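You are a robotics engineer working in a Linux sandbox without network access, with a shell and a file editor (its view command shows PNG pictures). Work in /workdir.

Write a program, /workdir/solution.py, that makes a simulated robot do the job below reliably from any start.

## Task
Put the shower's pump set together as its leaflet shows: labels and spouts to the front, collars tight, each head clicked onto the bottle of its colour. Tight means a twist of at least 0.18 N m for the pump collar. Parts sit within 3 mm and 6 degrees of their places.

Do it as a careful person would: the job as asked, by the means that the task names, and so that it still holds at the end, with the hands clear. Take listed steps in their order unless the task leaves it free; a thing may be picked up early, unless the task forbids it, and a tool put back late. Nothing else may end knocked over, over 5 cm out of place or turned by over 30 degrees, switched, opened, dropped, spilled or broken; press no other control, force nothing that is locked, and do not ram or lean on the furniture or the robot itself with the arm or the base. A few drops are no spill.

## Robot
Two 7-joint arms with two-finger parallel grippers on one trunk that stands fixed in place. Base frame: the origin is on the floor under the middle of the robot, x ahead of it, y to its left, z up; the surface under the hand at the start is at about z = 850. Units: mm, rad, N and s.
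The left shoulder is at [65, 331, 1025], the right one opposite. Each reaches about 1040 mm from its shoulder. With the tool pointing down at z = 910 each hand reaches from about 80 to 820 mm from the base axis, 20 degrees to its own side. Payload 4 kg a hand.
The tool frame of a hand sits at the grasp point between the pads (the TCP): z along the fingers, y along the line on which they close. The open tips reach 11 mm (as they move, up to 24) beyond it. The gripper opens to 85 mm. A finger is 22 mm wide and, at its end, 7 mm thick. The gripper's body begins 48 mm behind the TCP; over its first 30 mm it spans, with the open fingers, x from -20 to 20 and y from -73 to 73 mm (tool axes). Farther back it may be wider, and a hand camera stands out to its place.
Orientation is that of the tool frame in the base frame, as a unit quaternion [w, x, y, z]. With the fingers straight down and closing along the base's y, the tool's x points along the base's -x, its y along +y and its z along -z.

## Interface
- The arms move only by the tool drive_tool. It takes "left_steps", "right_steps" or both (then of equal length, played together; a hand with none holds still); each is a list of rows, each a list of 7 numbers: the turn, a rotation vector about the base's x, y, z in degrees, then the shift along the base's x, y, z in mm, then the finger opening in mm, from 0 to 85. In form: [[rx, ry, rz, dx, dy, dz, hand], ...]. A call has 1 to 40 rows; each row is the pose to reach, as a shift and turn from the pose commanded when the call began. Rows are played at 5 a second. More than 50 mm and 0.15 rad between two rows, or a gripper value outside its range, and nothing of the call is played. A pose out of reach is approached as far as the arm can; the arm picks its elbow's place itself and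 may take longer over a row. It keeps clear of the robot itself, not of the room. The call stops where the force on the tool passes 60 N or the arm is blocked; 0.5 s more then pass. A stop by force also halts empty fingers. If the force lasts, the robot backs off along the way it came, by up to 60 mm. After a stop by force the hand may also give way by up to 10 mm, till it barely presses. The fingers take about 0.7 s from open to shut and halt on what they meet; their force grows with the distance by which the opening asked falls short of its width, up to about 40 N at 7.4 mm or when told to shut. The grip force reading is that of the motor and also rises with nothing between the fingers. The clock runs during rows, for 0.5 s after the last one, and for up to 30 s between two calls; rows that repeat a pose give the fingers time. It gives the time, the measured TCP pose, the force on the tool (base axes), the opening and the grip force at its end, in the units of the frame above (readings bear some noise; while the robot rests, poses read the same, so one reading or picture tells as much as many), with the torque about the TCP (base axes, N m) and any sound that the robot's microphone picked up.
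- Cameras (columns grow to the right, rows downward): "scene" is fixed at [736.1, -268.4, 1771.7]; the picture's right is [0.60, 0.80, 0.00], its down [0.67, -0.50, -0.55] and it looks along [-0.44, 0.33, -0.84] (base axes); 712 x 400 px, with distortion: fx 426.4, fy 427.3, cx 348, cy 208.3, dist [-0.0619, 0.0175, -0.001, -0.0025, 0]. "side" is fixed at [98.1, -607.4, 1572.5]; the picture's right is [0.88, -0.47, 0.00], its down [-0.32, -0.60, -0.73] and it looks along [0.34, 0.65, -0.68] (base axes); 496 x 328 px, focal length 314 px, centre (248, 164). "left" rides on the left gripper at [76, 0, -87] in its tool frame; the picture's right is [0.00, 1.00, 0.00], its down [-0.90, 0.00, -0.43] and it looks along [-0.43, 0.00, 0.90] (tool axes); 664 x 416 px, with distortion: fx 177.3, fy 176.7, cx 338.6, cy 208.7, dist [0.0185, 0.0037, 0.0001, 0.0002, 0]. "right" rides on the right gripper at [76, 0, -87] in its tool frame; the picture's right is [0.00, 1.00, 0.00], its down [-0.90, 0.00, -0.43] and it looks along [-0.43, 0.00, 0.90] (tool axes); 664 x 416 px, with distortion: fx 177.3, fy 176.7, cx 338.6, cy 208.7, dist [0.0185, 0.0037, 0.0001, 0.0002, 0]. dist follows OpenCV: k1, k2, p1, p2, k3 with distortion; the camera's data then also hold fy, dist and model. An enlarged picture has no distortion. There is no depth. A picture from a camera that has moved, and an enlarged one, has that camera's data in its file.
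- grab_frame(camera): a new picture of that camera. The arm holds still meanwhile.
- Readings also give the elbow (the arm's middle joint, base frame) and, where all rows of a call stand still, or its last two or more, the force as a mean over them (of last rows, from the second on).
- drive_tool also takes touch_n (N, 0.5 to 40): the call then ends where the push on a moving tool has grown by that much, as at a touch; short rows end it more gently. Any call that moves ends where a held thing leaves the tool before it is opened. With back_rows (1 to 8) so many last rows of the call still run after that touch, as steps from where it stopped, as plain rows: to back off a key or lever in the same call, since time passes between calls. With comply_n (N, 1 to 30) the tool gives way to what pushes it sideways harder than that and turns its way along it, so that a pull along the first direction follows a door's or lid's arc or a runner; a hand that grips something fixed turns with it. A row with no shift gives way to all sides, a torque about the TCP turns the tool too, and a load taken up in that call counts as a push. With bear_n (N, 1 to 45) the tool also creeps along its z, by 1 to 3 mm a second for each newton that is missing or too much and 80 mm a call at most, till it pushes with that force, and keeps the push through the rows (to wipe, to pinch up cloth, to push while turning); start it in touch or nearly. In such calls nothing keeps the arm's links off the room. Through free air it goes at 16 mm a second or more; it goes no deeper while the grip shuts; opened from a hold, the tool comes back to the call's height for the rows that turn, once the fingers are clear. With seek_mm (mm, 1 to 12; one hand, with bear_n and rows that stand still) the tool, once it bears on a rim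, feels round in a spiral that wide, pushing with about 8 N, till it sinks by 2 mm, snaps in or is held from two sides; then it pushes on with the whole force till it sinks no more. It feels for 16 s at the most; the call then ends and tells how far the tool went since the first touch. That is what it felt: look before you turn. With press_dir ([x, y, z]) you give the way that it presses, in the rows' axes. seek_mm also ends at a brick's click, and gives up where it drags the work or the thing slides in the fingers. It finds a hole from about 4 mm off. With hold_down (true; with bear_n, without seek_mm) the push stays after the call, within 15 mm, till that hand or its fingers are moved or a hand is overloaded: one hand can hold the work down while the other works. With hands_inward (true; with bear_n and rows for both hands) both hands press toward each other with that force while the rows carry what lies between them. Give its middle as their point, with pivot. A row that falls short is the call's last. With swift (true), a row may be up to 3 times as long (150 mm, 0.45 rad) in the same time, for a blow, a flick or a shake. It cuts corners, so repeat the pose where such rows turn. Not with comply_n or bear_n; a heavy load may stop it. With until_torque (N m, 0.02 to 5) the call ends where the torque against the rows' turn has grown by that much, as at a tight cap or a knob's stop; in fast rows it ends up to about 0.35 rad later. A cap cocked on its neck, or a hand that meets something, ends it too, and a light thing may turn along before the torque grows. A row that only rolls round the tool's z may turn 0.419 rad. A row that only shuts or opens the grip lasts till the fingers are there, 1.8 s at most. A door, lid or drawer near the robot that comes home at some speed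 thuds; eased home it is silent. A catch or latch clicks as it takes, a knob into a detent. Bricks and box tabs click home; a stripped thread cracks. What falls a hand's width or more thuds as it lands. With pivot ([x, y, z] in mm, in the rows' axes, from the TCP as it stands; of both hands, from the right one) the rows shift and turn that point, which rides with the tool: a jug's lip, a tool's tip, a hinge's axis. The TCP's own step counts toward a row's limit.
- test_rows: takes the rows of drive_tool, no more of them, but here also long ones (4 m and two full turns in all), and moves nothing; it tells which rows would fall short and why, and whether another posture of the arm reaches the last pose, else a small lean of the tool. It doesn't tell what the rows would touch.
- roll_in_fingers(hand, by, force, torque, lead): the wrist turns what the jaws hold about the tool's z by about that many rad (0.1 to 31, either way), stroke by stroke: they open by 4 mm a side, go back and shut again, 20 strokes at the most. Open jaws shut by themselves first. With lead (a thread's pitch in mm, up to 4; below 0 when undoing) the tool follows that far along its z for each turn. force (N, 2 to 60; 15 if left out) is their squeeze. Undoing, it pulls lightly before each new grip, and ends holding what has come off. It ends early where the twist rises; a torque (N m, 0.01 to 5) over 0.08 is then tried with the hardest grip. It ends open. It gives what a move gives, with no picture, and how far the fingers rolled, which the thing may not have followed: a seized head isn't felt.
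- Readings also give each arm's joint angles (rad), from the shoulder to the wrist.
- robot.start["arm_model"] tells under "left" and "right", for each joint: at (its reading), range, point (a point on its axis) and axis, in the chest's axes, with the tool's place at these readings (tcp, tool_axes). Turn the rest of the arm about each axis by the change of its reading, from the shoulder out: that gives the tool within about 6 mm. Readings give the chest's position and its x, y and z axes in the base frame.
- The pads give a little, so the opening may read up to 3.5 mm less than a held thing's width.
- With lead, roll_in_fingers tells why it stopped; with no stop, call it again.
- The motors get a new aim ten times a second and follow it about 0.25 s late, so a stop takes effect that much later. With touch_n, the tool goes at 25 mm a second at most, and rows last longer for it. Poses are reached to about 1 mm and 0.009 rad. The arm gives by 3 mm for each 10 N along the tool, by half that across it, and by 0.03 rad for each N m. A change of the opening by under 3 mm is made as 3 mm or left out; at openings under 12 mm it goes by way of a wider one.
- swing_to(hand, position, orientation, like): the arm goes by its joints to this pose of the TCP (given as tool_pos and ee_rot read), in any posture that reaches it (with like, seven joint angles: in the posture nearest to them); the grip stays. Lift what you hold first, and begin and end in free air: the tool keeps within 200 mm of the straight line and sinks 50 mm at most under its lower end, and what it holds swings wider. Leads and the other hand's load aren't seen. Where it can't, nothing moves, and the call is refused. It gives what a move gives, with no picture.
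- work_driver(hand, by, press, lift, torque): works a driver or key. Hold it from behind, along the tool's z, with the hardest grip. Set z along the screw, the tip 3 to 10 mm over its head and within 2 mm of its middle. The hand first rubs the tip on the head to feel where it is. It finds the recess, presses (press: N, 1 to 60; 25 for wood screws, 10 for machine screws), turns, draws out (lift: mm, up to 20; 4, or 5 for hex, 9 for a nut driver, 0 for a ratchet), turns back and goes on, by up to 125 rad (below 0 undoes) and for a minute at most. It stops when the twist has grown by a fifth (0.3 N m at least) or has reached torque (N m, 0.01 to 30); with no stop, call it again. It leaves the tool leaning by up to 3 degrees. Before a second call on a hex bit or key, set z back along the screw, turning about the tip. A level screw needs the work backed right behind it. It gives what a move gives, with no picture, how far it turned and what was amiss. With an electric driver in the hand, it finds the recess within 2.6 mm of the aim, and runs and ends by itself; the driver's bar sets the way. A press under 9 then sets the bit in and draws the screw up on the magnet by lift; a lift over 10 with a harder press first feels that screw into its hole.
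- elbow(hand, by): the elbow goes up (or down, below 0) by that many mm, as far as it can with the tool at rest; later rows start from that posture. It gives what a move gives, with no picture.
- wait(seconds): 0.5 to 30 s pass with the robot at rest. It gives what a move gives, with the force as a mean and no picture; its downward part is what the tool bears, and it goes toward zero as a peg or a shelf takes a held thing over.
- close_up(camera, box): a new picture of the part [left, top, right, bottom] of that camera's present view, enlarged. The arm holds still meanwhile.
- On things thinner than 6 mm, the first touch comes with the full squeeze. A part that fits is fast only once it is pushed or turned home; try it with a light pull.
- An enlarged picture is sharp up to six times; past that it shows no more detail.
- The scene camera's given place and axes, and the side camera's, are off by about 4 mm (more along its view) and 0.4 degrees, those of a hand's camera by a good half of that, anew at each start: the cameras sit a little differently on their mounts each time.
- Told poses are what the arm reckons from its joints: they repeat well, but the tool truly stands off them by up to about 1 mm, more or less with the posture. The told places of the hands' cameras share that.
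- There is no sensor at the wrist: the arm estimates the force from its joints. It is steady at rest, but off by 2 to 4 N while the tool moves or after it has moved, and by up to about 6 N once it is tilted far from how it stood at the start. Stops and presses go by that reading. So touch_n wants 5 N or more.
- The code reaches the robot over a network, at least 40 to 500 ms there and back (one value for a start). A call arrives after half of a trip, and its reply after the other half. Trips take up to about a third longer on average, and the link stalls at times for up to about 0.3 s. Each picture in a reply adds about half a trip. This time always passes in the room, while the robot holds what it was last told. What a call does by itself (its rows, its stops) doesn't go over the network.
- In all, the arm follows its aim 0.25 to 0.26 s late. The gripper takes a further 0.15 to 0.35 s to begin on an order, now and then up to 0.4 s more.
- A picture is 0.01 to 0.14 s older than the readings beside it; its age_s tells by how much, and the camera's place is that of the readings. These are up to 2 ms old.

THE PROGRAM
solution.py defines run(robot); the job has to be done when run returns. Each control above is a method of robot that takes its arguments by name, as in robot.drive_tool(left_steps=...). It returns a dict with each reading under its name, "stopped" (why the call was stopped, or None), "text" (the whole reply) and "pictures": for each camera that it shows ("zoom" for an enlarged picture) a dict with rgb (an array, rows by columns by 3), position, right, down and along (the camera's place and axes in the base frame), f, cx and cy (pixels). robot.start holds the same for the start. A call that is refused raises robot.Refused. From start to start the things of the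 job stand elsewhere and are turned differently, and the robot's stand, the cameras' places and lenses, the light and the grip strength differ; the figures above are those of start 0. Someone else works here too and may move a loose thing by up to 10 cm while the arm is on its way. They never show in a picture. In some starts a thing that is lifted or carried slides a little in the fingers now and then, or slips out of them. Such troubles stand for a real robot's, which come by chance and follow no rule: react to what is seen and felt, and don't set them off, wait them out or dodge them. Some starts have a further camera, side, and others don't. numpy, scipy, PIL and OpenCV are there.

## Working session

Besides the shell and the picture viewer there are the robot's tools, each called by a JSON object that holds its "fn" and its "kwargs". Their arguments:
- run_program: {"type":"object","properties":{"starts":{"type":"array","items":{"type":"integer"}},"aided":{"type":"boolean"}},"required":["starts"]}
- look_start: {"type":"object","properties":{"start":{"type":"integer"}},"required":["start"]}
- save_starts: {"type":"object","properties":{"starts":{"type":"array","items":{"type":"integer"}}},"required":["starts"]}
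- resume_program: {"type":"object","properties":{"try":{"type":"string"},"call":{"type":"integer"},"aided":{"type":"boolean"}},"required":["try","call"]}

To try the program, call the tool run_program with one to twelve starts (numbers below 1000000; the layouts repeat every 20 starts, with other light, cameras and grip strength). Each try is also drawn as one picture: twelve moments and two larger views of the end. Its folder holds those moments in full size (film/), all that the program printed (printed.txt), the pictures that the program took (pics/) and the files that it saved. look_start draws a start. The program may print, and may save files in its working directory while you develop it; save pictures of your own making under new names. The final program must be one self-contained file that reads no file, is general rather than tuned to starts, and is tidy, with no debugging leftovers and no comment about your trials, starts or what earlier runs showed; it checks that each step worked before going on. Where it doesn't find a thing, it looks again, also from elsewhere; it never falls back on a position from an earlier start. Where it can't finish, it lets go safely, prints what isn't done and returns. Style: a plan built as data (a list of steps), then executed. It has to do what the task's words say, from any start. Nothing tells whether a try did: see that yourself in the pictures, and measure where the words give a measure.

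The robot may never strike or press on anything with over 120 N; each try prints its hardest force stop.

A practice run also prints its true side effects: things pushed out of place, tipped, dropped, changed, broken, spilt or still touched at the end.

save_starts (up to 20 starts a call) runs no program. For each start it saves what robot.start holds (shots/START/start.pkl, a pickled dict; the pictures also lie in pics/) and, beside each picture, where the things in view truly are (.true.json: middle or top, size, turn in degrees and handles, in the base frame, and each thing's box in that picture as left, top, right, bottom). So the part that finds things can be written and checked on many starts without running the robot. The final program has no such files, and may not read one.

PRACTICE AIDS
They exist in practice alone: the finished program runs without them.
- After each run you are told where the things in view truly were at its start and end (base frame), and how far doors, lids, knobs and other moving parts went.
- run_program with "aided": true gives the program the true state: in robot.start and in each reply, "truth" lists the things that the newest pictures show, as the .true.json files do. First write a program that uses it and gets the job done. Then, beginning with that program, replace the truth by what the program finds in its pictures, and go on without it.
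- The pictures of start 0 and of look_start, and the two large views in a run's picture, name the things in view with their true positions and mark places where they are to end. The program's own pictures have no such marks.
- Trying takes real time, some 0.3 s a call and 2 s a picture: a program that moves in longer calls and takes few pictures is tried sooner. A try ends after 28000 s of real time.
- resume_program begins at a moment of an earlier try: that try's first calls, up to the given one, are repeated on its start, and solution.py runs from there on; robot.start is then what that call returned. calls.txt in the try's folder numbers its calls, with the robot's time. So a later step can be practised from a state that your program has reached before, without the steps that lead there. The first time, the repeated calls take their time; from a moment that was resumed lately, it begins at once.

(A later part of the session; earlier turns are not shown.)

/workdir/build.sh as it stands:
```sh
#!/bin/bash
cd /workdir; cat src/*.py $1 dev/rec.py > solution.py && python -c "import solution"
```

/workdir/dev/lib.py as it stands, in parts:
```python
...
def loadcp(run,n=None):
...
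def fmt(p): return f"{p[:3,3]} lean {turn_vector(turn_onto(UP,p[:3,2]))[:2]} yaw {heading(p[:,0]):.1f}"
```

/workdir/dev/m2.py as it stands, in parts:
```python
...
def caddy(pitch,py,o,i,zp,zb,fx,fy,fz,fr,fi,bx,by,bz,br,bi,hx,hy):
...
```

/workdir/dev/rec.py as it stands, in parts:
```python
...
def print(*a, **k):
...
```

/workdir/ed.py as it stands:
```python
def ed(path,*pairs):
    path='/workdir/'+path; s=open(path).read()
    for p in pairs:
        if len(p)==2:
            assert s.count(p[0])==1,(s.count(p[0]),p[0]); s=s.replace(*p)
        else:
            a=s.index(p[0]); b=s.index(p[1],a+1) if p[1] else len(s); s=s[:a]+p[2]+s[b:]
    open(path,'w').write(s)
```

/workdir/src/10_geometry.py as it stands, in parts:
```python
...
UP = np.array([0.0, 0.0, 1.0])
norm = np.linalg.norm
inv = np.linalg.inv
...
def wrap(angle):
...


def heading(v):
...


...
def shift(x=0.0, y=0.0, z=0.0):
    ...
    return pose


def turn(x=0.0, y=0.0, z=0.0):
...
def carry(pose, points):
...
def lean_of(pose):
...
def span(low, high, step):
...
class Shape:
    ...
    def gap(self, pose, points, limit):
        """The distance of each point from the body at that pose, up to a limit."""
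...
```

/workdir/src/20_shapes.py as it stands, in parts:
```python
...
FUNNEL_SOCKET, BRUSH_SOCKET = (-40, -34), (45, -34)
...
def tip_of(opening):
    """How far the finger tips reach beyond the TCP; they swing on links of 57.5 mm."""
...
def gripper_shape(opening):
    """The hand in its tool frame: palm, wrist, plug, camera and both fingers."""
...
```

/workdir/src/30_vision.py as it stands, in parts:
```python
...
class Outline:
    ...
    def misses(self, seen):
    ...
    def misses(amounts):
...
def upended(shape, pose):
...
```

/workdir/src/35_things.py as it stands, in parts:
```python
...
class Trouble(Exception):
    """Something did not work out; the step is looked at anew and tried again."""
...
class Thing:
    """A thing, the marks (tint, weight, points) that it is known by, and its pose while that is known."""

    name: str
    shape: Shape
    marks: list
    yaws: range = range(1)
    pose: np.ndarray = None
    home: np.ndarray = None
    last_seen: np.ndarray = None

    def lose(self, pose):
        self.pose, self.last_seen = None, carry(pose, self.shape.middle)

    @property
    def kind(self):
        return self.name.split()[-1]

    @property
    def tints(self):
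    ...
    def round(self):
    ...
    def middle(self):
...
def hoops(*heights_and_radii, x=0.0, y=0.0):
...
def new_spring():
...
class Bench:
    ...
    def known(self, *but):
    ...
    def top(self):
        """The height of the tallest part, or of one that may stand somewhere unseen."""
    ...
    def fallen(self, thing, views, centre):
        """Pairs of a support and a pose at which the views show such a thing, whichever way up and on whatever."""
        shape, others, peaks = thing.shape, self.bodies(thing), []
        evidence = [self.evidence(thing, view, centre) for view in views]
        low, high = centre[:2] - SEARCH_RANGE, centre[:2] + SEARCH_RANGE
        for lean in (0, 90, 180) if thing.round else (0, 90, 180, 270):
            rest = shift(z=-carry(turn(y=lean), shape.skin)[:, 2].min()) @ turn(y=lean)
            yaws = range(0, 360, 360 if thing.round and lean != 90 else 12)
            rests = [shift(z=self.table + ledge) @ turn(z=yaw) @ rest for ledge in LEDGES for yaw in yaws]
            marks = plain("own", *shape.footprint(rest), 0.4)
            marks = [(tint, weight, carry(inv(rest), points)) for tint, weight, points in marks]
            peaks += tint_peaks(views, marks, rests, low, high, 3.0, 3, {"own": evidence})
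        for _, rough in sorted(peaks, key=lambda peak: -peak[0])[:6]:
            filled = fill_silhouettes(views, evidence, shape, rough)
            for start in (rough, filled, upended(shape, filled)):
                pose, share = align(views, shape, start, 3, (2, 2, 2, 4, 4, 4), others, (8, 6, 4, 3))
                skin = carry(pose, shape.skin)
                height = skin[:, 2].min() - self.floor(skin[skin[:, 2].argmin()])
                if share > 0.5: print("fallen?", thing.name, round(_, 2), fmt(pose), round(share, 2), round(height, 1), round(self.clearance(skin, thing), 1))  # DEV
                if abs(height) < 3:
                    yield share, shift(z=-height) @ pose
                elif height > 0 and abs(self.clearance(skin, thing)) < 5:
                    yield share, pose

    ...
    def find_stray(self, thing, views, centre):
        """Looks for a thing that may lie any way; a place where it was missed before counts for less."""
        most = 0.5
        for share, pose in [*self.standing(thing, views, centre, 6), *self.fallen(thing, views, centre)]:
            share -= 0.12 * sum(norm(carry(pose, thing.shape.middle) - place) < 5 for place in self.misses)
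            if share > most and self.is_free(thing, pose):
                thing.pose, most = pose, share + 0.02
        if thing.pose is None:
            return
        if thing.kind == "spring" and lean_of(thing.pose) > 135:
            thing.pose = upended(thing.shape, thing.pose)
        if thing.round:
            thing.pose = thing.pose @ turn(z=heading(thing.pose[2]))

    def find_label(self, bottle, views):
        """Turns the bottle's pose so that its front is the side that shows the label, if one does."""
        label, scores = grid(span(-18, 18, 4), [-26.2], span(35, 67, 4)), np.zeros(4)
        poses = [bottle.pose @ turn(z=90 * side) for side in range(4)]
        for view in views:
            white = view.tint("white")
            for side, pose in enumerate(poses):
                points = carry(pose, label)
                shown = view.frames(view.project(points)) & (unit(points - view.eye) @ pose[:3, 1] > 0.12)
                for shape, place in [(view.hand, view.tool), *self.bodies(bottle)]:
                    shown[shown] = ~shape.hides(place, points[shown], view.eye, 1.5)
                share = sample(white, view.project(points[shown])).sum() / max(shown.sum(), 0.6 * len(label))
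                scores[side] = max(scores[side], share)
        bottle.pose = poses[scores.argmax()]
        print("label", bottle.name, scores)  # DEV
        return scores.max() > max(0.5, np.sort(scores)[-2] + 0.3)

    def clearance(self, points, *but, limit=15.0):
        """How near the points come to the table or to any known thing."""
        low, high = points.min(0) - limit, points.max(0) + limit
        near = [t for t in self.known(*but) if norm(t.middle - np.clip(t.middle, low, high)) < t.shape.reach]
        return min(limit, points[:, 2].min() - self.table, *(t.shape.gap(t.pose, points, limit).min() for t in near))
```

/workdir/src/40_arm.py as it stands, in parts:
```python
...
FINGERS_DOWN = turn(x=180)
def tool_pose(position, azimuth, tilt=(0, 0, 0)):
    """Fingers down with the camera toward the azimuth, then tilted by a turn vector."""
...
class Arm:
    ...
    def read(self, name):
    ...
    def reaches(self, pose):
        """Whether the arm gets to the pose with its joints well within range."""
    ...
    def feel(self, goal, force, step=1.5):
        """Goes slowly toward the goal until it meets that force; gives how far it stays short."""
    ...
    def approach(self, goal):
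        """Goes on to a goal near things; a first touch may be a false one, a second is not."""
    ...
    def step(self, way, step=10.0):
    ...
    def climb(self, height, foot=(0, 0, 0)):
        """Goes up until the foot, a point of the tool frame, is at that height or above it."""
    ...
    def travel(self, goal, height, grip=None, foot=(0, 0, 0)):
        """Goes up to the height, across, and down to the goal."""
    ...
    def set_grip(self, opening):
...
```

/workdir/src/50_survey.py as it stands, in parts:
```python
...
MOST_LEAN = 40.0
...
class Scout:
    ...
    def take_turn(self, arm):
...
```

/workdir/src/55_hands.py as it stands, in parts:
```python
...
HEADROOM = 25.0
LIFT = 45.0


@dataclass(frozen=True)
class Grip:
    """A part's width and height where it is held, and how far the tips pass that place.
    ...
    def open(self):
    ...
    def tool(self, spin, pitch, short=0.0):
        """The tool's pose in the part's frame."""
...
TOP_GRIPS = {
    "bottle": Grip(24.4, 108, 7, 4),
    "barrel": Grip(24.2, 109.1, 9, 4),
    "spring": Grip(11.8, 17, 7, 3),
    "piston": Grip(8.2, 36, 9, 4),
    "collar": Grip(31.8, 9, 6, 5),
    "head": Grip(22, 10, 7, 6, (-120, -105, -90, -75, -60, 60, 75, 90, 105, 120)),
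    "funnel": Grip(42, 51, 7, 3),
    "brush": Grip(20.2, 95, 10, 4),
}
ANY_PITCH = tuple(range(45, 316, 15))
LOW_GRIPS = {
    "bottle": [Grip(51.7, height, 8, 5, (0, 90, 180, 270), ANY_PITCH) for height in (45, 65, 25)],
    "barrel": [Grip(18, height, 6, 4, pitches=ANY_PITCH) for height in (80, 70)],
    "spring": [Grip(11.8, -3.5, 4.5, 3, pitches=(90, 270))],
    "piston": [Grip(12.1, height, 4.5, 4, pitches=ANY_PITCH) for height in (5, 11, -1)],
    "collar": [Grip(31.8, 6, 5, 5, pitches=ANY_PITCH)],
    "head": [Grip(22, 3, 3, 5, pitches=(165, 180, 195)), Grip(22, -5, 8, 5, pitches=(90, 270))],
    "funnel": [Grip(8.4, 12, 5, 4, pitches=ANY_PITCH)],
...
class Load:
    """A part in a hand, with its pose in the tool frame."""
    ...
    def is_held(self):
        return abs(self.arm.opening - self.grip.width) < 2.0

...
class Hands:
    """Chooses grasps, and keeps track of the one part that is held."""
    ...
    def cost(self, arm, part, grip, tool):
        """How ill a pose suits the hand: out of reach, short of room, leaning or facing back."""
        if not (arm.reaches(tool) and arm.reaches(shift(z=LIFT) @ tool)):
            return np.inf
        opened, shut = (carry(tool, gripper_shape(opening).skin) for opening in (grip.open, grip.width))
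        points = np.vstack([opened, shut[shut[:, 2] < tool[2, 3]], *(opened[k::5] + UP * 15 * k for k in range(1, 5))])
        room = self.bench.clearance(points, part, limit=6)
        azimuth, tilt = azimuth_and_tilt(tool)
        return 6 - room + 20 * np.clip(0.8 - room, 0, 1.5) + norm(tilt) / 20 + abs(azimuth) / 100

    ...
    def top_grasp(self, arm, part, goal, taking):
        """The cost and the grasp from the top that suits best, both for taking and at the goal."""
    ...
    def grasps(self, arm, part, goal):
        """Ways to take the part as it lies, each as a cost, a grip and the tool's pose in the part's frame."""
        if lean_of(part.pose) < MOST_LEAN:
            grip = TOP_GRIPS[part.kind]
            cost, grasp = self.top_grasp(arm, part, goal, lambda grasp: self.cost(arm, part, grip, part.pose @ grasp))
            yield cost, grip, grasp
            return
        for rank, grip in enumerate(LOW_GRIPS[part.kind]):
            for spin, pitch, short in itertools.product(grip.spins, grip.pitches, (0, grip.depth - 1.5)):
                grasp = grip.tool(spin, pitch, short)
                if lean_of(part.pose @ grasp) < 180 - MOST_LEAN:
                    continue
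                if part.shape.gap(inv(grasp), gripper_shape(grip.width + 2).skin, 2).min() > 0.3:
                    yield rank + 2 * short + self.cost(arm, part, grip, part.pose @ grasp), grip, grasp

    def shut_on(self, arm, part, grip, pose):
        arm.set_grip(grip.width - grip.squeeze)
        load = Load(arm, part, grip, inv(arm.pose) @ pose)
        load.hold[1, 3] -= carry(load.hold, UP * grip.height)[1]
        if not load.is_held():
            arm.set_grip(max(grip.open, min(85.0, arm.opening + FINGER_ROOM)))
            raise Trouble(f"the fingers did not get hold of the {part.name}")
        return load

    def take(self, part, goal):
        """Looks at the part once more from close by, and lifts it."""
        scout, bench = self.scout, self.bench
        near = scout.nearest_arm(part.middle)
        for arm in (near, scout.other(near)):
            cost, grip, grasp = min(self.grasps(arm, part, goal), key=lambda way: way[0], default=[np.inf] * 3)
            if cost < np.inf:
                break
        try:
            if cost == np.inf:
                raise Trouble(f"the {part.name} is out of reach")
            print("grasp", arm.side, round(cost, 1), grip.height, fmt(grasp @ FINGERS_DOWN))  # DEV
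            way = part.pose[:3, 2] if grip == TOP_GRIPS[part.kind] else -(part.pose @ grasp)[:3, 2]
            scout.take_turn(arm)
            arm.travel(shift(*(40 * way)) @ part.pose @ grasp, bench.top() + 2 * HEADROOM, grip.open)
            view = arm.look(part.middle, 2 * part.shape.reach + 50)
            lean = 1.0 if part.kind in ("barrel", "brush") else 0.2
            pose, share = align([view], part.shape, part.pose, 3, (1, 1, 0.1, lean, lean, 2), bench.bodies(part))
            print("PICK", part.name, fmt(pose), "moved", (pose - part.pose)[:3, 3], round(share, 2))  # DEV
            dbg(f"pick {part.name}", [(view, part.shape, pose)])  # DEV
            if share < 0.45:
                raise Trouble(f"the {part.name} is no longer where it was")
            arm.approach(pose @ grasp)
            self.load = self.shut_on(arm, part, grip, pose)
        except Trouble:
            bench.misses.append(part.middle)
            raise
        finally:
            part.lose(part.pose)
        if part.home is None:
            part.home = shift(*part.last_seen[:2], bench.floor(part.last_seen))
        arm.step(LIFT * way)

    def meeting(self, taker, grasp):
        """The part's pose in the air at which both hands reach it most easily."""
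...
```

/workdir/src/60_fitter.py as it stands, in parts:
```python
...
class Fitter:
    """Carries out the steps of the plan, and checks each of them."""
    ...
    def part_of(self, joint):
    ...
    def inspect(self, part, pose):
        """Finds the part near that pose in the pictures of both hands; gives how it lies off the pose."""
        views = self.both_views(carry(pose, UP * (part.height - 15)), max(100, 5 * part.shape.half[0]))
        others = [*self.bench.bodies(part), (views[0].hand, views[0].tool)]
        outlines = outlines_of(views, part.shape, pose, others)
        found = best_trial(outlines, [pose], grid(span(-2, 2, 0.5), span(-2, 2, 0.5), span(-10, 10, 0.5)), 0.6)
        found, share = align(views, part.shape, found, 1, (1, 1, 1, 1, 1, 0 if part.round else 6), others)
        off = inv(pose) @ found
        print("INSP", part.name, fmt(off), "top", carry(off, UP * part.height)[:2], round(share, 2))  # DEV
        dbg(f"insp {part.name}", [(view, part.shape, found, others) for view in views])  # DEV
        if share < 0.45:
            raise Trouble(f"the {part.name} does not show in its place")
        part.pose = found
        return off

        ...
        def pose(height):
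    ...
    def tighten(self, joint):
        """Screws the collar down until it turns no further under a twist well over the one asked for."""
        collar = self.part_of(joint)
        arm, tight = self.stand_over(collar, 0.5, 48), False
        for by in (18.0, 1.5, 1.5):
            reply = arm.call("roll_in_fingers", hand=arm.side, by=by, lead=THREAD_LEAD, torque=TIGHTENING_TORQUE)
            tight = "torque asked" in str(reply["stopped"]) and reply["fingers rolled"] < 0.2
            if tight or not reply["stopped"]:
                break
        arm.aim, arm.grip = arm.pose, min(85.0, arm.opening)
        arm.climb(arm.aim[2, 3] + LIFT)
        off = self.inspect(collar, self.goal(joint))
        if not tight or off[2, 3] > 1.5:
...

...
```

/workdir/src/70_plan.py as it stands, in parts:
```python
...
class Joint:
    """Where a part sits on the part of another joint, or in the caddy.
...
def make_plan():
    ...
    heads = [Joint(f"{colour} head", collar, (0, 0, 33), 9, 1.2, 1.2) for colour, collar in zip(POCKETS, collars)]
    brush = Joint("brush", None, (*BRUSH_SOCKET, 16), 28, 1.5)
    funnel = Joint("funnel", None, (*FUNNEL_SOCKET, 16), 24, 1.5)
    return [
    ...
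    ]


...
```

View /workdir/v/a.png

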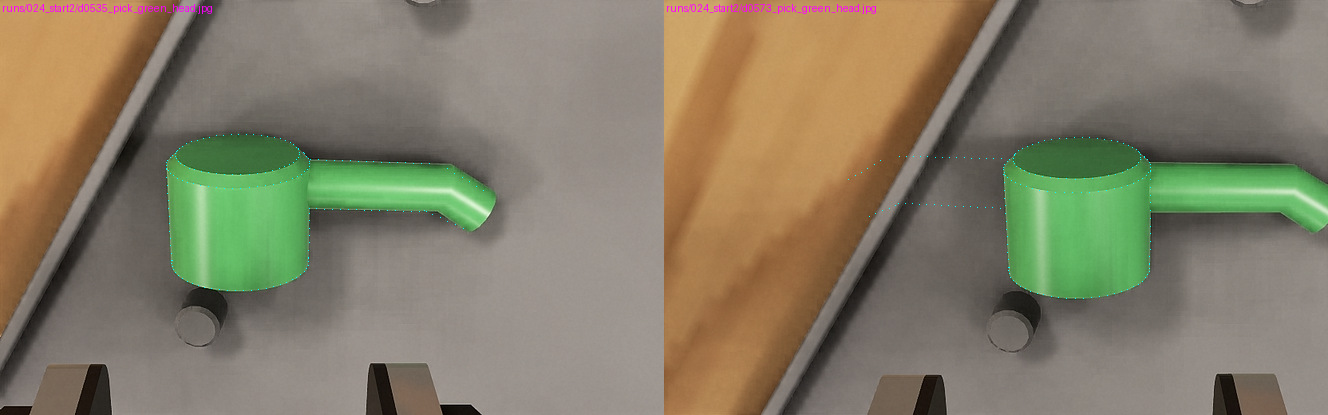

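```bash
cd /workdir && awk '/# 505 /,/# 514 /' runs/024_start2/out.txt | grep -v 'pic \|fallen?' | cut -c1-220; awk '/STEP insert the brush/,/END/' runs/024_start2/out.txt | grep -v 'pic \|fallen?\|slide?' | cut -c1-170 | grep -v 'op 8[45]' | head -70
```

```text
INSP orange head [-0.03 -0.1  -0.36] lean [0.04 0.04] yaw 0.3 top [-0.01 -0.11] 0.84
STEP click the orange head of the orange bottle [real 1598 cpu 99]
   # 507 drive r  t 1152.1 [287.0, -2.0, 1072.1] F [0.6, -1.1, -0.7] Tz 0.04 op 0.0 37.2 j7 -0.89 
   # 508 drive r  t 1153.3 [286.6, -2.0, 1050.1] F [1.3, -1.7, 0.0] Tz 0.06 op 0.0 36.4 j7 -0.885 
   # 509 drive r {'touch_n': 40} t 1158.0 [287.3, -1.1, 1045.5] F [0.4, -0.7, 1.9] Tz 0.02 op 0.0 37.1 j7 -0.881 heard: snap | stopped in row 20 (right hand): touch
   # 510 drive r  t 1159.9 [287.4, -2.0, 1065.1] F [1.8, -0.9, 0.0] Tz -0.22 op 0.0 37.1 j7 -0.892 
   # 511 drive r  t 1161.1 [287.3, -2.3, 1072.7] F [1.7, 0.0, -1.7] Tz -0.14 op 0.0 37.0 j7 -0.894 
   # 512 drive r  t 1163.0 [287.2, -2.3, 1072.5] F [1.9, 0.1, -1.7] Tz -0.13 op 42.5 0.0 j7 -0.892 
STEP insert the brush [real 1847 cpu 146]
grasp left 0.0 95 [  0.     0.   108.73] lean [-0.  0.] yaw 0.0
   # 610 drive r  t 1356.2 [431.2, -49.5, 1080.1] F [0.0, -1.7, -0.5] Tz 0.27 op 41.7 0.0 j7 -0.616 
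   # 611 drive r  t 1359.2 [300.9, -368.0, 1080.1] F [-0.3, 0.0, -1.5] Tz 0.09 op 41.7 0.0 j7 0.932 
   # 612 drive l  t 1361.3 [269.9, 307.3, 1071.8] F [-0.8, -0.2, -1.3] Tz -0.07 op 30.4 0.0 j7 0.052 
   # 613 drive l  t 1362.9 [269.3, 306.6, 1003.9] F [0.7, -1.3, 0.6] Tz 0.24 op 30.4 0.1 j7 0.023 
PICK brush [270.24 307.1  855.55] lean [ 0.22 -0.14] yaw 3.0 moved [ 0.53 -0.17  0.  ] 0.71
   # 615 drive l {'touch_n': 8} t 1366.0 [269.9, 306.6, 964.4] F [0.5, -0.4, 0.4] Tz 0.07 op 30.4 0.0 j7 -0.065 
   # 616 drive l  t 1368.2 [269.9, 306.6, 964.5] F [0.5, -0.4, 0.5] Tz 0.08 op 19.9 17.4 j7 -0.063 
   # 617 drive l  t 1370.2 [269.8, 306.7, 1009.6] F [-0.2, -0.4, -1.9] Tz -0.09 op 19.9 17.4 j7 -0.028 
   # 618 drive l  t 1372.4 [269.4, 306.3, 1155.4] F [-0.2, -0.4, -0.1] Tz -0.07 op 19.9 16.7 j7 0.005 
   # 619 drive l  t 1375.9 [383.7, -94.3, 1155.1] F [-1.0, -1.6, -0.7] Tz 0.14 op 19.9 17.8 j7 -1.15 
MEAS brush hold [ 0.    0.13 -0.75] [ 0.39 -0.27 -0.  ] base [ 0.01 -0.09  0.15] off [-0.66  0.13 -0.21] [0.79 0.66 0.92 0.88]
   # 622 drive l {'touch_n': 8} t 1384.7 [383.5, -94.1, 1007.6] F [-0.4, -0.2, 0.6] Tz 0.16 op 19.5 17.6 j7 -1.264 
MEAS brush hold [0.08 0.28 0.08] [0.02 0.02 0.  ] base [-0.1   0.43 -0.15] off [-0.61 -0.01 -0.16] [0.71 0.66 0.9  0.88]
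   # 625 drive l  t 1387.2 [384.3, -93.2, 1006.4] F [-0.7, -0.3, 0.4] Tz 0.21 op 19.5 17.4 j7 -1.262 
   # 626 drive l  t 1388.2 [382.6, -93.4, 1004.8] F [0.3, -0.8, 0.3] Tz 0.19 op 19.5 17.7 j7 -1.265 
homed 1 [-0.24 -0.04  0.  ] [-0.73 -0.08  0.  ]
   # 627 drive l {'touch_n': 6} t 1393.1 [382.8, -93.4, 977.3] F [-1.4, 0.4, 2.9] Tz 0.16 op 19.5 17.0 j7 -1.281 
DOWN brush [-0.25 -0.04  1.01]
   # 628 drive l  t 1394.9 [382.7, -93.3, 976.4] F [-0.8, -0.4, 0.8] Tz 0.13 op 29.6 0.1 j7 -1.281 
   # 629 drive l  t 1397.1 [382.8, -93.7, 1021.5] F [0.2, -0.1, -1.5] Tz -0.05 op 29.6 0.0 j7 -1.258 
INSP brush [-1.28 -1.05  2.  ] lean [-0.31  0.34] yaw -0.0 top [-0.67 -0.48] 0.63
STEP insert the funnel [real 1899 cpu 149]
grasp left 2.5 51 [ 3.84  0.   65.32] lean [-0. 15.] yaw -0.0
   # 632 drive l  t 1399.9 [382.5, -92.9, 1071.7] F [0.2, 0.3, -0.9] Tz -0.04 op 29.6 0.0 j7 -1.222 
   # 633 drive l  t 1403.4 [213.4, 297.6, 1071.2] F [0.4, -0.6, -1.2] Tz -0.03 op 51.5 0.0 j7 0.044 
   # 634 drive l  t 1405.4 [212.9, 297.3, 955.9] F [1.1, -0.8, -0.9] Tz 0.24 op 51.5 0.0 j7 -0.091 
PICK funnel [210.24 297.54 850.6 ] lean [-0.08 -0.05] yaw -4.3 moved [ 0.77 -0.48 -0.01] 0.95
   # 636 drive l {'touch_n': 8} t 1408.7 [214.0, 297.3, 916.2] F [-0.5, -1.3, -0.9] Tz 0.1 op 51.5 0.0 j7 -0.138 
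   # 637 drive l  t 1410.5 [214.1, 297.3, 916.3] F [-0.5, -1.3, -1.0] Tz 0.1 op 39.8 1.7 j7 -0.138 
   # 638 drive l  t 1412.4 [214.1, 297.3, 916.3] F [-0.5, -1.4, -0.9] Tz 0.1 op 52.3 0.1 j7 -0.138 
   # 639 drive l  t 1414.8 [213.9, 297.2, 1071.0] F [0.2, -0.1, 0.5] Tz -0.06 op 52.3 0.1 j7 0.11 
to insert the funnel: the fingers did not get hold of the funnel
STEP insert the funnel [real 1912 cpu 149]
FOUND funnel [209.19 297.89 850.46] lean [0.04 0.19] yaw 168.4
grasp left 2.5 51 [-3.71 -0.99 65.32] lean [  3.88 -14.49] yaw -165.0
   # 651 drive l  t 1449.2 [213.4, 297.2, 1132.0] F [0.3, -0.3, -0.4] Tz 0.2 op 52.3 0.0 j7 -0.154 
   # 652 drive l  t 1451.8 [213.3, 297.5, 956.1] F [0.4, -0.7, 0.1] Tz 0.14 op 52.3 0.1 j7 -0.143 
PICK funnel [209.73 297.86 850.44] lean [-0.   0.2] yaw 166.3 moved [ 0.54 -0.03 -0.02] 0.96
   # 654 drive l {'touch_n': 8} t 1455.1 [214.0, 297.7, 916.3] F [0.8, -1.0, -0.8] Tz 0.29 op 52.3 0.0 j7 -0.126 
   # 655 drive l  t 1456.9 [214.0, 297.8, 916.3] F [0.7, -1.1, -0.8] Tz 0.3 op 39.8 0.5 j7 -0.126 
   # 656 drive l  t 1458.6 [214.0, 297.8, 916.3] F [0.7, -1.1, -0.8] Tz 0.29 op 52.3 0.1 j7 -0.126 
   # 657 drive l  t 1461.0 [213.4, 298.1, 1071.6] F [-0.1, -0.5, -1.9] Tz -0.04 op 52.3 0.1 j7 -0.12 
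to insert the funnel: the fingers did not get hold of the funnel
STEP insert the funnel [real 1968 cpu 166]
FOUND funnel [209.33 297.97 850.65] lean [-0.05  0.01] yaw -96.5
grasp left 2.9 51 [ 3.84 -0.   65.32] lean [ 0. 15.] yaw 180.0
   # 668 drive l  t 1492.4 [209.0, 293.7, 1070.8] F [0.2, 0.6, -0.1] Tz 0.14 op 52.3 0.1 j7 -1.738 
   # 669 drive l  t 1494.4 [208.5, 294.3, 956.3] F [1.3, -0.5, -0.5] Tz 0.23 op 52.3 0.1 j7 -1.948 
PICK funnel [209.97 297.77 850.64] lean [-0.05  0.01] yaw -100.5 moved [ 0.64 -0.21 -0.01] 0.96
   # 671 drive l {'touch_n': 8} t 1497.7 [209.6, 293.8, 916.4] F [-0.6, -0.8, 0.2] Tz 0.16 op 52.3 0.0 j7 -2.089 
   # 672 drive l  t 1499.7 [209.7, 293.8, 916.5] F [-0.5, -0.8, 0.1] Tz 0.16 op 41.0 16.5 j7 -2.089 
   # 673 drive l  t 1501.6 [209.4, 293.7, 961.2] F [0.4, -0.5, -1.2] Tz 0.07 op 41.0 16.5 j7 -1.864 
   # 674 drive l  t 1504.4 [208.8, 293.9, 1172.4] F [0.1, -0.8, -1.1] Tz -0.11 op 41.0 16.4 j7 -1.581 
   # 675 swing l  t 1509.7 [299.2, -67.9, 1171.9] F [1.3, 0.9, 0.3] Tz 0.0 op 41.0 17.0 j7 -1.96 
   # 676 drive l  t 1510.8 [299.3, -67.7, 1172.1] F [1.3, 0.9, 0.4] Tz 0.01 op 41.0 17.2 j7 -1.96 
   # 677 drive l  t 1512.4 [300.0, -70.6, 1112.3] F [0.4, -0.2, -0.7] Tz 0.13 op 41.0 16.9 j7 -1.977 
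MEAS funnel hold [-0.23 -0.06  0.11] [ 0.31 -0.1  -0.  ] base [-0.55 -0.17  0.3 ] off [ 0.01 -1.35  0.25] [0.89 0.8  0.92 0.89]
   # 680 drive l {'touch_n': 8} t 1521.3 [300.6, -71.0, 961.2] F [-0.2, 0.0, -0.3] Tz 0.35 op 41.0 16.5 j7 -2.026 
MEAS funnel hold [ 0.21 -0.   -0.35] [0.06 0.13 0.  ] base [ 0.72 -0.04 -0.15] off [-0.72 -0.91  0.42] [0.95 0.79 0.89 0.86]
   # 683 drive l  t 1523.8 [300.4, -70.9, 960.1] F [0.1, 0.3, -0.5] Tz 0.18 op 41.0 16.5 j7 -2.026 
   # 684 drive l  t 1524.8 [301.3, -70.2, 958.2] F [0.1, -0.3, -0.5] Tz 0.19 op 41.0 16.7 j7 -2.025 
   # 685 drive l  t 1525.8 [300.6, -71.5, 959.6] F [0.2, -0.2, -1.1] Tz 0.14 op 41.0 16.8 j7 -2.026 
   # 686 drive l  t 1526.7 [300.5, -71.2, 958.6] F [0.3, -0.5, -0.6] Tz 0.27 op 41.0 16.8 j7 -2.026 
   # 687 drive l  t 1527.7 [301.3, -70.1, 959.7] F [0.4, -0.5, -0.9] Tz 0.0 op 41.0 16.3 j7 -2.025 
   # 688 drive l  t 1528.6 [301.5, -71.0, 958.0] F [0.3, -0.4, -0.6] Tz 0.12 op 41.0 16.7 j7 -2.026 
homed 5 [ 0.49 -0.01 -0.  ] [ 0.22 -0.36  0.  ]
   # 689 drive l {'touch_n': 6} t 1533.0 [301.2, -71.1, 934.6] F [0.7, 0.4, 0.6] Tz 0.13 op 40.6 16.5 j7 -2.028 
DOWN funnel [ 0.19 -0.11  0.97]
```

```bash
cd /workdir && cp -r src old/src_c
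python - <<'E'
from ed import ed
ed('src/70_plan.py',('(*BRUSH_SOCKET, 16), 28, 1.5','(*BRUSH_SOCKET, 18), 26, 0.7'),('(*FUNNEL_SOCKET, 16), 24, 1.5','(*FUNNEL_SOCKET, 18), 22, 0.7'))
ed('src/60_fitter.py',('for by in (18.0, 1.5, 1.5):','for by in (24.0, 3.0, 3.0, 3.0):'),('if tight or not reply["stopped"]:','if tight:'))
ed('src/35_things.py',
('    last_seen: np.ndarray = None\n','    last_seen: np.ndarray = None\n    fumbles: int = 0\n'),
('        if thing.pose is None:\n            return\n        if thing.kind == "spring"','    def find_label','''        if thing.kind == "spring" and thing.pose is not None and lean_of(thing.pose) > 90:
            thing.pose = upended(thing.shape, thing.pose)

'''),
('round(self.clearance(skin, thing), 1)','round(self.gaps(skin, thing).min(), 1)'),
('abs(self.clearance(skin, thing)) < 5','abs(self.gaps(skin, thing).min()) < 5'),
('    def clearance(self',None,'''    def gaps(self, points, *but, limit=6.0):
        """How near each point comes to the table or to any known thing, up to a limit."""
        low, high = points.min(0) - limit, points.max(0) + limit
        near = [t for t in self.known(*but) if norm(t.middle - np.clip(t.middle, low, high)) < t.shape.reach]
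        over_table = np.minimum(points[:, 2] - self.table, limit)
        return np.min([over_table, *(thing.shape.gap(thing.pose, points, limit) for thing in near)], 0)

'''))
ed('src/55_hands.py',
('LIFT = 45.0\n','LIFT = 45.0\nLEAST_DEPTH = 4.0\nCRAMPED = 14.0\n'),
('"funnel": Grip(42, 51, 7, 3)','"funnel": Grip(40.7, 51, 7, 4)'),
('[Grip(22, 3, 3, 5, pitches=(165, 180, 195)), Grip(22, -5, 8, 5, pitches=(90, 270))]','[Grip(22, 3, 4, 5, pitches=(180,)), Grip(22, -5, 8, 5, pitches=(90, 270))]'),
('return abs(self.arm.opening - self.grip.width) < 2.0','return abs(self.arm.opening - self.grip.width) < 2.0 and self.arm.read("finger_force") > 6'),
('room = self.bench.clearance(points, part, limit=6)','room = self.bench.gaps(points, part).min()'),
('        for rank, grip in enumerate(LOW_GRIPS','    def shut_on','''        level = (heading(part.pose[2]) + 7.5) % 15 - 7.5
        for rank, grip in enumerate(LOW_GRIPS[part.kind]):
            shorts = np.arange(0, grip.depth - LEAST_DEPTH + 0.1, 2)
            for spin, pitch, short in itertools.product(grip.spins, grip.pitches, shorts):
                grasp = grip.tool(level + spin, pitch, short)
                if lean_of(part.pose @ grasp) < 180 - MOST_LEAN:
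                    continue
                if part.shape.gap(inv(grasp), gripper_shape(grip.width + 2).skin, 2).min() < 0.3:
                    continue
                for aside in (0, -3, 3):
                    cost = self.cost(arm, part, grip, part.pose @ grasp @ shift(y=aside))
                    yield cost + rank + short + abs(aside) / 2, grip, grasp @ shift(y=aside)

    def sweeps(self, arm, part):
        """Strokes of the shut fingers that push the part toward free room, each with its cost."""
        gaps, skin, tips = self.bench.gaps, carry(part.pose, part.shape.skin), gripper_shape(0).skin
        ground = np.array([*part.middle[:2], skin[:, 2].min()])
        patch = ground + hoops(*((3, radius) for radius in span(5, part.shape.reach + 15, 4)))
        for angle, length in itertools.product(range(0, 360, 15), (15, 30, 50, 80)):
            way = turn(z=angle)[:3, 0]
            steps = span(0, length + 3, 5)[:, None, None] * way
            if gaps(np.vstack(skin + UP + steps[1:]), part).min() < 0:
                continue
            crowding = np.mean(gaps(patch + length * way, part) < 2)
            behind = ground + way * (((skin - ground) @ way).min() - 14) + UP * tip_of(0)
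            for height in np.arange(1.5, 0.7 * np.ptp(skin[:, 2]), 2):
                start = tool_pose(behind + height * UP, wrap(2 * angle) / 2)
                end = shift(*steps[-1, 0]) @ start
                if arm.reaches(start) and arm.reaches(end):
                    if gaps(np.vstack(carry(start, tips) + steps), part).min() > 1:
                        yield 100 * crowding + height / 2 + length * (1.5 - way[0]) / 20, start, end
                        break

    def make_room(self, arm, part):
        """Pushes a part that the fingers cannot get round to a better place, if there is a way."""
        _, start, end = min(self.sweeps(arm, part), key=lambda sweep: sweep[0], default=[None] * 3)
        if start is None:
            return
        print("sweep", round(_, 1), fmt(start @ FINGERS_DOWN), (end - start)[:2, 3], now())  # DEV
        part.lose(part.pose)
        part.fumbles = 0
        self.scout.take_turn(arm)
        arm.travel(shift(z=40) @ start, self.bench.top() + 2 * HEADROOM, 0)
        arm.approach(start)
        arm.feel(end, 8)
        arm.step(LIFT * UP)
        raise Trouble(f"the {part.name} had to be pushed clear first")

'''),
('        try:\n            if cost == np.inf:','            print("grasp"','''        if lean_of(part.pose) >= MOST_LEAN and cost + 5 * part.fumbles > CRAMPED:
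            self.make_room(near, part)
        try:
            if cost == np.inf:
                bench.misses.append(part.middle)
                raise Trouble(f"the {part.name} is out of reach")
'''),
('            if share < 0.45:\n','        finally:','''            if share < 0.65:
                bench.misses.append(part.middle)
            if share < 0.45:
                raise Trouble(f"the {part.name} is no longer where it was")
            part.fumbles += 1
            arm.approach(pose @ grasp)
            self.load = self.shut_on(arm, part, grip, pose)
'''),
('        arm.step(LIFT * way)\n','        arm.step(LIFT * way)\n        part.fumbles = 0\n'),
)
E
cat > dev/h1.py <<'E'
from lib import *
now=lambda:''
sc,ft,plan=loadcp('/workdir/runs/024_start2',700); H=ft.hands; B=sc.bench
allp=[j for j in ft.chosen]
done=set()
for j in allp+[plan[0].joint]:
    part=ft.part_of(j)
    if part.kind in done: continue
    done.add(part.kind)
    later=[(p,p.pose) for k,p in ft.chosen.items() if k in allp and j in allp and allp.index(k)>=allp.index(j)]
    goal=ft.goal(j,j.release)
    for p,_ in later: p.pose=None
    for grip in LOW_GRIPS[part.kind]:
        out=[]
        for pitch in grip.pitches[::1 if len(grip.pitches)<5 else 2]:
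          for spin in ((0,) if part.kind!='head' else (0,45,90,180,270)):
            g=grip.tool(spin,pitch)
            if part.shape.gap(inv(g), gripper_shape(grip.width + 2).skin, 2).min() < 0.3: out.append(f'{pitch}/{spin}:self'); continue
            H.load=load_=Load(sc.arms['right'],part,grip,inv(g)); taker=sc.arms['left']
            tg,holding=TOP_GRIPS[part.kind],gripper_shape(grip.width); fingers=np.vstack([gripper_shape(o).skin for o in(tg.open,tg.width)])
            room=lambda grasp:holding.gap(inv(load_.hold), carry(grasp, fingers), 6).min()
            def taking(grasp):
                r=room(grasp); return np.inf if r<1.5 else 3*(6-r)+H.meeting(taker,grasp)[0]/20
            t=time.time(); c,gr=H.top_grasp(taker,part,goal,taking)
            out.append(f'{pitch}/{spin}:{c:.0f}'+(f'(r{room(gr):.1f} tip{carry(gr,UP*tip_of(tg.width))[2]:.0f} {time.time()-t:.0f}s)' if gr is not None else ''))
        print(part.kind,grip.height,*out,flush=True)
    for p,q in later: p.pose=q
E
cd dev && timeout 560 python h1.py
```

```text
bottle 45 45/0:self 75/0:2(r6.0 tip101 1s) 105/0:1(r6.0 tip101 1s) 135/0:2(r6.0 tip101 1s) 165/0:self 195/0:self 225/0:2(r6.0 tip101 1s) 255/0:1(r6.0 tip101 1s) 285/0:1(r6.0 tip101 1s) 315/0:self
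bottle 65 45/0:3(r6.0 tip102 1s) 75/0:2(r6.0 tip101 1s) 105/0:1(r6.0 tip101 1s) 135/0:self 165/0:self 195/0:self 225/0:self 255/0:1(r6.0 tip101 1s) 285/0:1(r6.0 tip101 1s) 315/0:3(r6.0 tip102 1s)
bottle 25 45/0:self 75/0:2(r6.0 tip101 1s) 105/0:1(r6.0 tip101 1s) 135/0:2(r6.0 tip101 1s) 165/0:3(r6.0 tip101 4s) 195/0:3(r6.0 tip101 1s) 225/0:2(r6.0 tip101 1s) 255/0:1(r6.0 tip101 1s) 285/0:2(r6.0 tip101 1s) 315/0:self
barrel 80 45/0:inf 75/0:7(r5.6 tip100 3s) 105/0:5(r6.0 tip100 5s) 135/0:6(r6.0 tip100 4s) 165/0:7(r6.0 tip100 5s) 195/0:7(r6.0 tip100 5s) 225/0:6(r6.0 tip100 4s) 255/0:5(r6.0 tip100 5s) 285/0:7(r5.6 tip100 3s) 315/0:inf
barrel 70 45/0:23(r6.0 tip108 2s) 75/0:5(r6.0 tip100 4s) 105/0:5(r6.0 tip100 5s) 135/0:6(r6.0 tip100 4s) 165/0:7(r6.0 tip100 5s) 195/0:7(r6.0 tip100 5s) 225/0:6(r6.0 tip100 4s) 255/0:5(r6.0 tip100 5s) 285/0:5(r6.0 tip100 5s) 315/0:23(r6.0 tip108 2s)
spring -3.5 90/0:12(r6.0 tip14 6s) 270/0:12(r6.0 tip14 5s)
piston 5 45/0:inf 75/0:1(r6.0 tip27 1s) 105/0:1(r6.0 tip27 1s) 135/0:2(r6.0 tip27 1s) 165/0:3(r6.0 tip27 1s) 195/0:3(r6.0 tip27 1s) 225/0:2(r6.0 tip27 1s) 255/0:1(r6.0 tip27 1s) 285/0:1(r6.0 tip27 1s) 315/0:36(r1.5 tip35 1s)
piston 11 45/0:32(r2.9 tip35 2s) 75/0:7(r4.1 tip27 1s) 105/0:4(r4.9 tip27 3s) 135/0:4(r5.8 tip27 3s) 165/0:3(r6.0 tip27 1s) 195/0:3(r6.0 tip27 1s) 225/0:4(r5.8 tip27 4s) 255/0:4(r4.9 tip27 3s) 285/0:8(r4.1 tip27 1s) 315/0:32(r2.9 tip35 1s)
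piston -1 45/0:25(r5.4 tip35 2s) 75/0:1(r6.0 tip27 1s) 105/0:1(r6.0 tip27 1s) 135/0:2(r6.0 tip27 1s) 165/0:3(r6.0 tip27 1s) 195/0:3(r6.0 tip27 1s) 225/0:2(r6.0 tip27 1s) 255/0:1(r6.0 tip27 1s) 285/0:1(r6.0 tip27 1s) 315/0:25(r5.4 tip35 1s)
collar 6 45/0:inf 75/0:8(r4.8 tip3 0s) 105/0:8(r4.8 tip3 0s) 135/0:9(r4.8 tip3 1s) 165/0:6(r5.9 tip3 1s) 195/0:6(r5.9 tip3 1s) 225/0:8(r4.8 tip3 1s) 255/0:8(r4.8 tip3 0s) 285/0:8(r4.8 tip3 0s) 315/0:inf
head 3 180/0:31(r2.0 tip9 1s) 180/45:31(r2.0 tip9 1s) 180/90:31(r2.0 tip9 1s) 180/180:31(r2.0 tip9 1s) 180/270:31(r2.0 tip9 1s)
head -5 90/0:26(r3.0 tip9 1s) 90/45:26(r3.0 tip9 1s) 90/90:25(r3.0 tip9 1s) 90/180:25(r3.0 tip9 1s) 90/270:26(r3.0 tip9 1s) 270/0:25(r3.0 tip9 1s) 270/45:26(r3.0 tip9 1s) 270/90:26(r3.0 tip9 1s) 270/180:26(r3.0 tip9 1s) 270/270:26(r3.0 tip9 1s)
brush 45 45/0:3(r5.8 tip86 1s) 75/0:1(r6.0 tip85 1s) 105/0:1(r6.0 tip85 1s) 135/0:2(r6.0 tip85 1s) 165/0:3(r6.0 tip85 1s) 195/0:3(r6.0 tip85 1s) 225/0:2(r6.0 tip85 1s) 255/0:1(r6.0 tip85 1s) 285/0:1(r6.0 tip85 1s) 315/0:4(r5.8 tip86 1s)
brush 28 45/0:3(r6.0 tip86 1s) 75/0:1(r6.0 tip85 1s) 105/0:1(r6.0 tip85 1s) 135/0:2(r6.0 tip85 1s) 165/0:3(r6.0 tip85 1s) 195/0:3(r6.0 tip85 1s) 225/0:2(r6.0 tip85 1s) 255/0:1(r6.0 tip85 1s) 285/0:1(r6.0 tip85 1s) 315/0:2(r6.0 tip85 0s)
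funnel 12 45/0:self 75/0:2(r6.0 tip44 2s) 105/0:2(r6.0 tip44 2s) 135/0:3(r6.0 tip44 2s) 165/0:4(r6.0 tip44 4s) 195/0:4(r6.0 tip44 5s) 225/0:3(r6.0 tip44 2s) 255/0:3(r6.0 tip44 2s) 285/0:3(r6.0 tip44 2s) 315/0:self
```

```bash
cd /workdir && python - <<'E'
from ed import ed
ed('src/55_hands.py',('ANY_PITCH = tuple(range(45, 316, 15))','ANY_PITCH = tuple(range(75, 286, 15))'))
E
cat > dev/sab.py <<'E'

# dev: forced drops
import json as _js
_DROPS = _js.load(open('/workdir/dev/drops.json'))
_take = Hands.take
def _sab_take(self, part, goal):
    _take(self, part, goal)
    load = self.load
    if not (load.by_top and _DROPS.get(part.name)) or (getattr(part, 'dropped', 0) and lean_of(part.home) > 99): return
    frac, lean, high = _DROPS[part.name].pop(0); arm = load.arm
    xy = part.home[:2, 3] * (1 - frac) + goal[:2, 3] * frac
    for l in range(lean, 0, -10):
        pose = tool_pose((max(xy[0], self.bench.caddy.pose[0, 3] - 40), xy[1], self.bench.table + high), -90 * arm.sign, (-arm.sign * l, 0, 0))
        if arm.reaches(pose) and arm.reaches(shift(z=60) @ pose): break
    arm.climb(self.bench.top() + HEADROOM, load.hold[:3, 3])
    arm.travel(pose, arm.aim[2, 3])
    arm.set_grip(load.grip.open + 15)
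    raise Trouble(f"FORCED DROP lean {l}")
Hands.take = _sab_take
_bore = Fitter.inspect_bore
def _sab_bore(self, joint):
    _bore(self, joint)
    if _DROPS.pop('bore', 0):
        for j in [j for j in self.chosen if j.part == 'barrel' and j is not joint.base]:
            k = Joint('spring', j, joint.seat, joint.mouth, joint.release); self.chosen[k] = new_spring()
            with contextlib.suppress(Trouble): _bore(self, k)
            del self.chosen[k]
Fitter.inspect_bore = _sab_bore
E
echo '{"bore":1,"blue bottle":[[0.5,50,250]],"spring":[[0.5,70,110]],"piston":[[0.45,60,110]],"collar":[[0.5,90,110]],"orange head":[[0.5,90,110]],"blue head":[[0.3,100,130]],"brush":[[0.4,30,200]],"funnel":[[0.3,30,200]]}' > dev/drops.json
./build.sh dev/sab.py
```

```text
(no output)
```

{"fn": "run_program", "kwargs": {"starts": [4], "aided": true}}

```text
start 4: the program ran to its end; ended at 1628 s after 738 calls; force stops 0; side effects: none; picture: runs/025_start4/film.png
truly, at the start (base frame, mm): shower caddy base middle [396.0, -57.0, 872.0], turned -45.0 degrees; pump barrel middle [401.0, 149.0, 910.0], turned -90.0 degrees; pump spring middle [534.0, -337.0, 861.0], turned 41.0 degrees; pump piston middle [314.0, -438.0, 877.0], turned -62.0 degrees; empty shampoo bottle middle [482.0, 240.0, 912.0], turned -90.0 degrees; pump barrel middle [400.0, 212.0, 910.0], turned -90.0 degrees; pump spring middle [456.0, -222.0, 861.0], turned 137.0 degrees; pump piston middle [346.0, -249.0, 877.0], turned -141.0 degrees; empty conditioner bottle middle [482.0, 326.0, 912.0], turned -90.0 degrees; pump barrel middle [401.0, 275.0, 910.0], turned -90.0 degrees; pump spring middle [506.0, -448.0, 866.0], turned -99.0 degrees; pump piston middle [369.0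, -425.0, 877.0], turned -55.0 degrees; empty body wash bottle middle [482.0, 154.0, 912.0], turned -90.0 degrees; refill funnel middle [283.0, 163.0, 883.0], turned -15.0 degrees; bottle brush middle [322.0, 260.0, 908.0], turned -90.0 degrees; pump collar middle [413.0, -255.0, 865.0], turned 31.0 degrees
truly, at the end (base frame, mm): shower caddy base middle [396.0, -57.0, 872.0], turned -45.0 degrees; pump barrel middle [413.0, -40.0, 929.0], turned -107.0 degrees; pump spring middle [414.0, -40.0, 957.0], turned 67.0 degrees; pump piston middle [360.0, 13.0, 989.0], turned 73.0 degrees; empty shampoo bottle middle [360.0, 13.0, 925.0], turned -45.0 degrees; pump barrel middle [360.0, 13.0, 929.0], turned -92.0 degrees; pump spring middle [456.0, -222.0, 861.0], turned 137.0 degrees; pump piston middle [347.0, -249.0, 877.0], turned -141.0 degrees; empty conditioner bottle middle [413.0, -40.0, 925.0], turned -44.0 degrees; pump barrel middle [401.0, 275.0, 910.0], turned -90.0 degrees; pump spring middle [360.0, 14.0, 957.0], turned 90.0 degrees; pump piston middle [413.0, -40.0, 989.0], turned -55.0 degrees; empty body wash bottle middle [484.0, 154.0, 883.0], turned 90.0 degrees; refill funnel middle [344.0, -52.0, 896.0], turned 104.0 degrees; bottle brush middle [403.0, -113.0, 921.0], turned -48.0 degrees; pump collar middle [413.0, -255.0, 865.0], turned 31.0 degrees
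#109 to insert the blue bottle: FORCED DROP lean 50
#118 to insert the blue bottle: the blue bottle is out of reach
#155 to insert the blue bottle: the fingers did not get hold of the blue bottle
#165 to insert the blue bottle: the fingers did not get hold of the blue bottle
#165 gave up to insert the blue bottle
#234 to insert the spring of the orange bottle: FORCED DROP lean 40
#252 to insert the spring of the orange bottle: the spring had to be pushed clear first
#339 to insert the piston of the orange bottle: FORCED DROP lean 30
#418 to insert the collar of the orange bottle: FORCED DROP lean 40
#534 to insert the orange head of the orange bottle: FORCED DROP lean 40
#633 to insert the brush: FORCED DROP lean 30
#694 to insert the funnel: FORCED DROP lean 30
```

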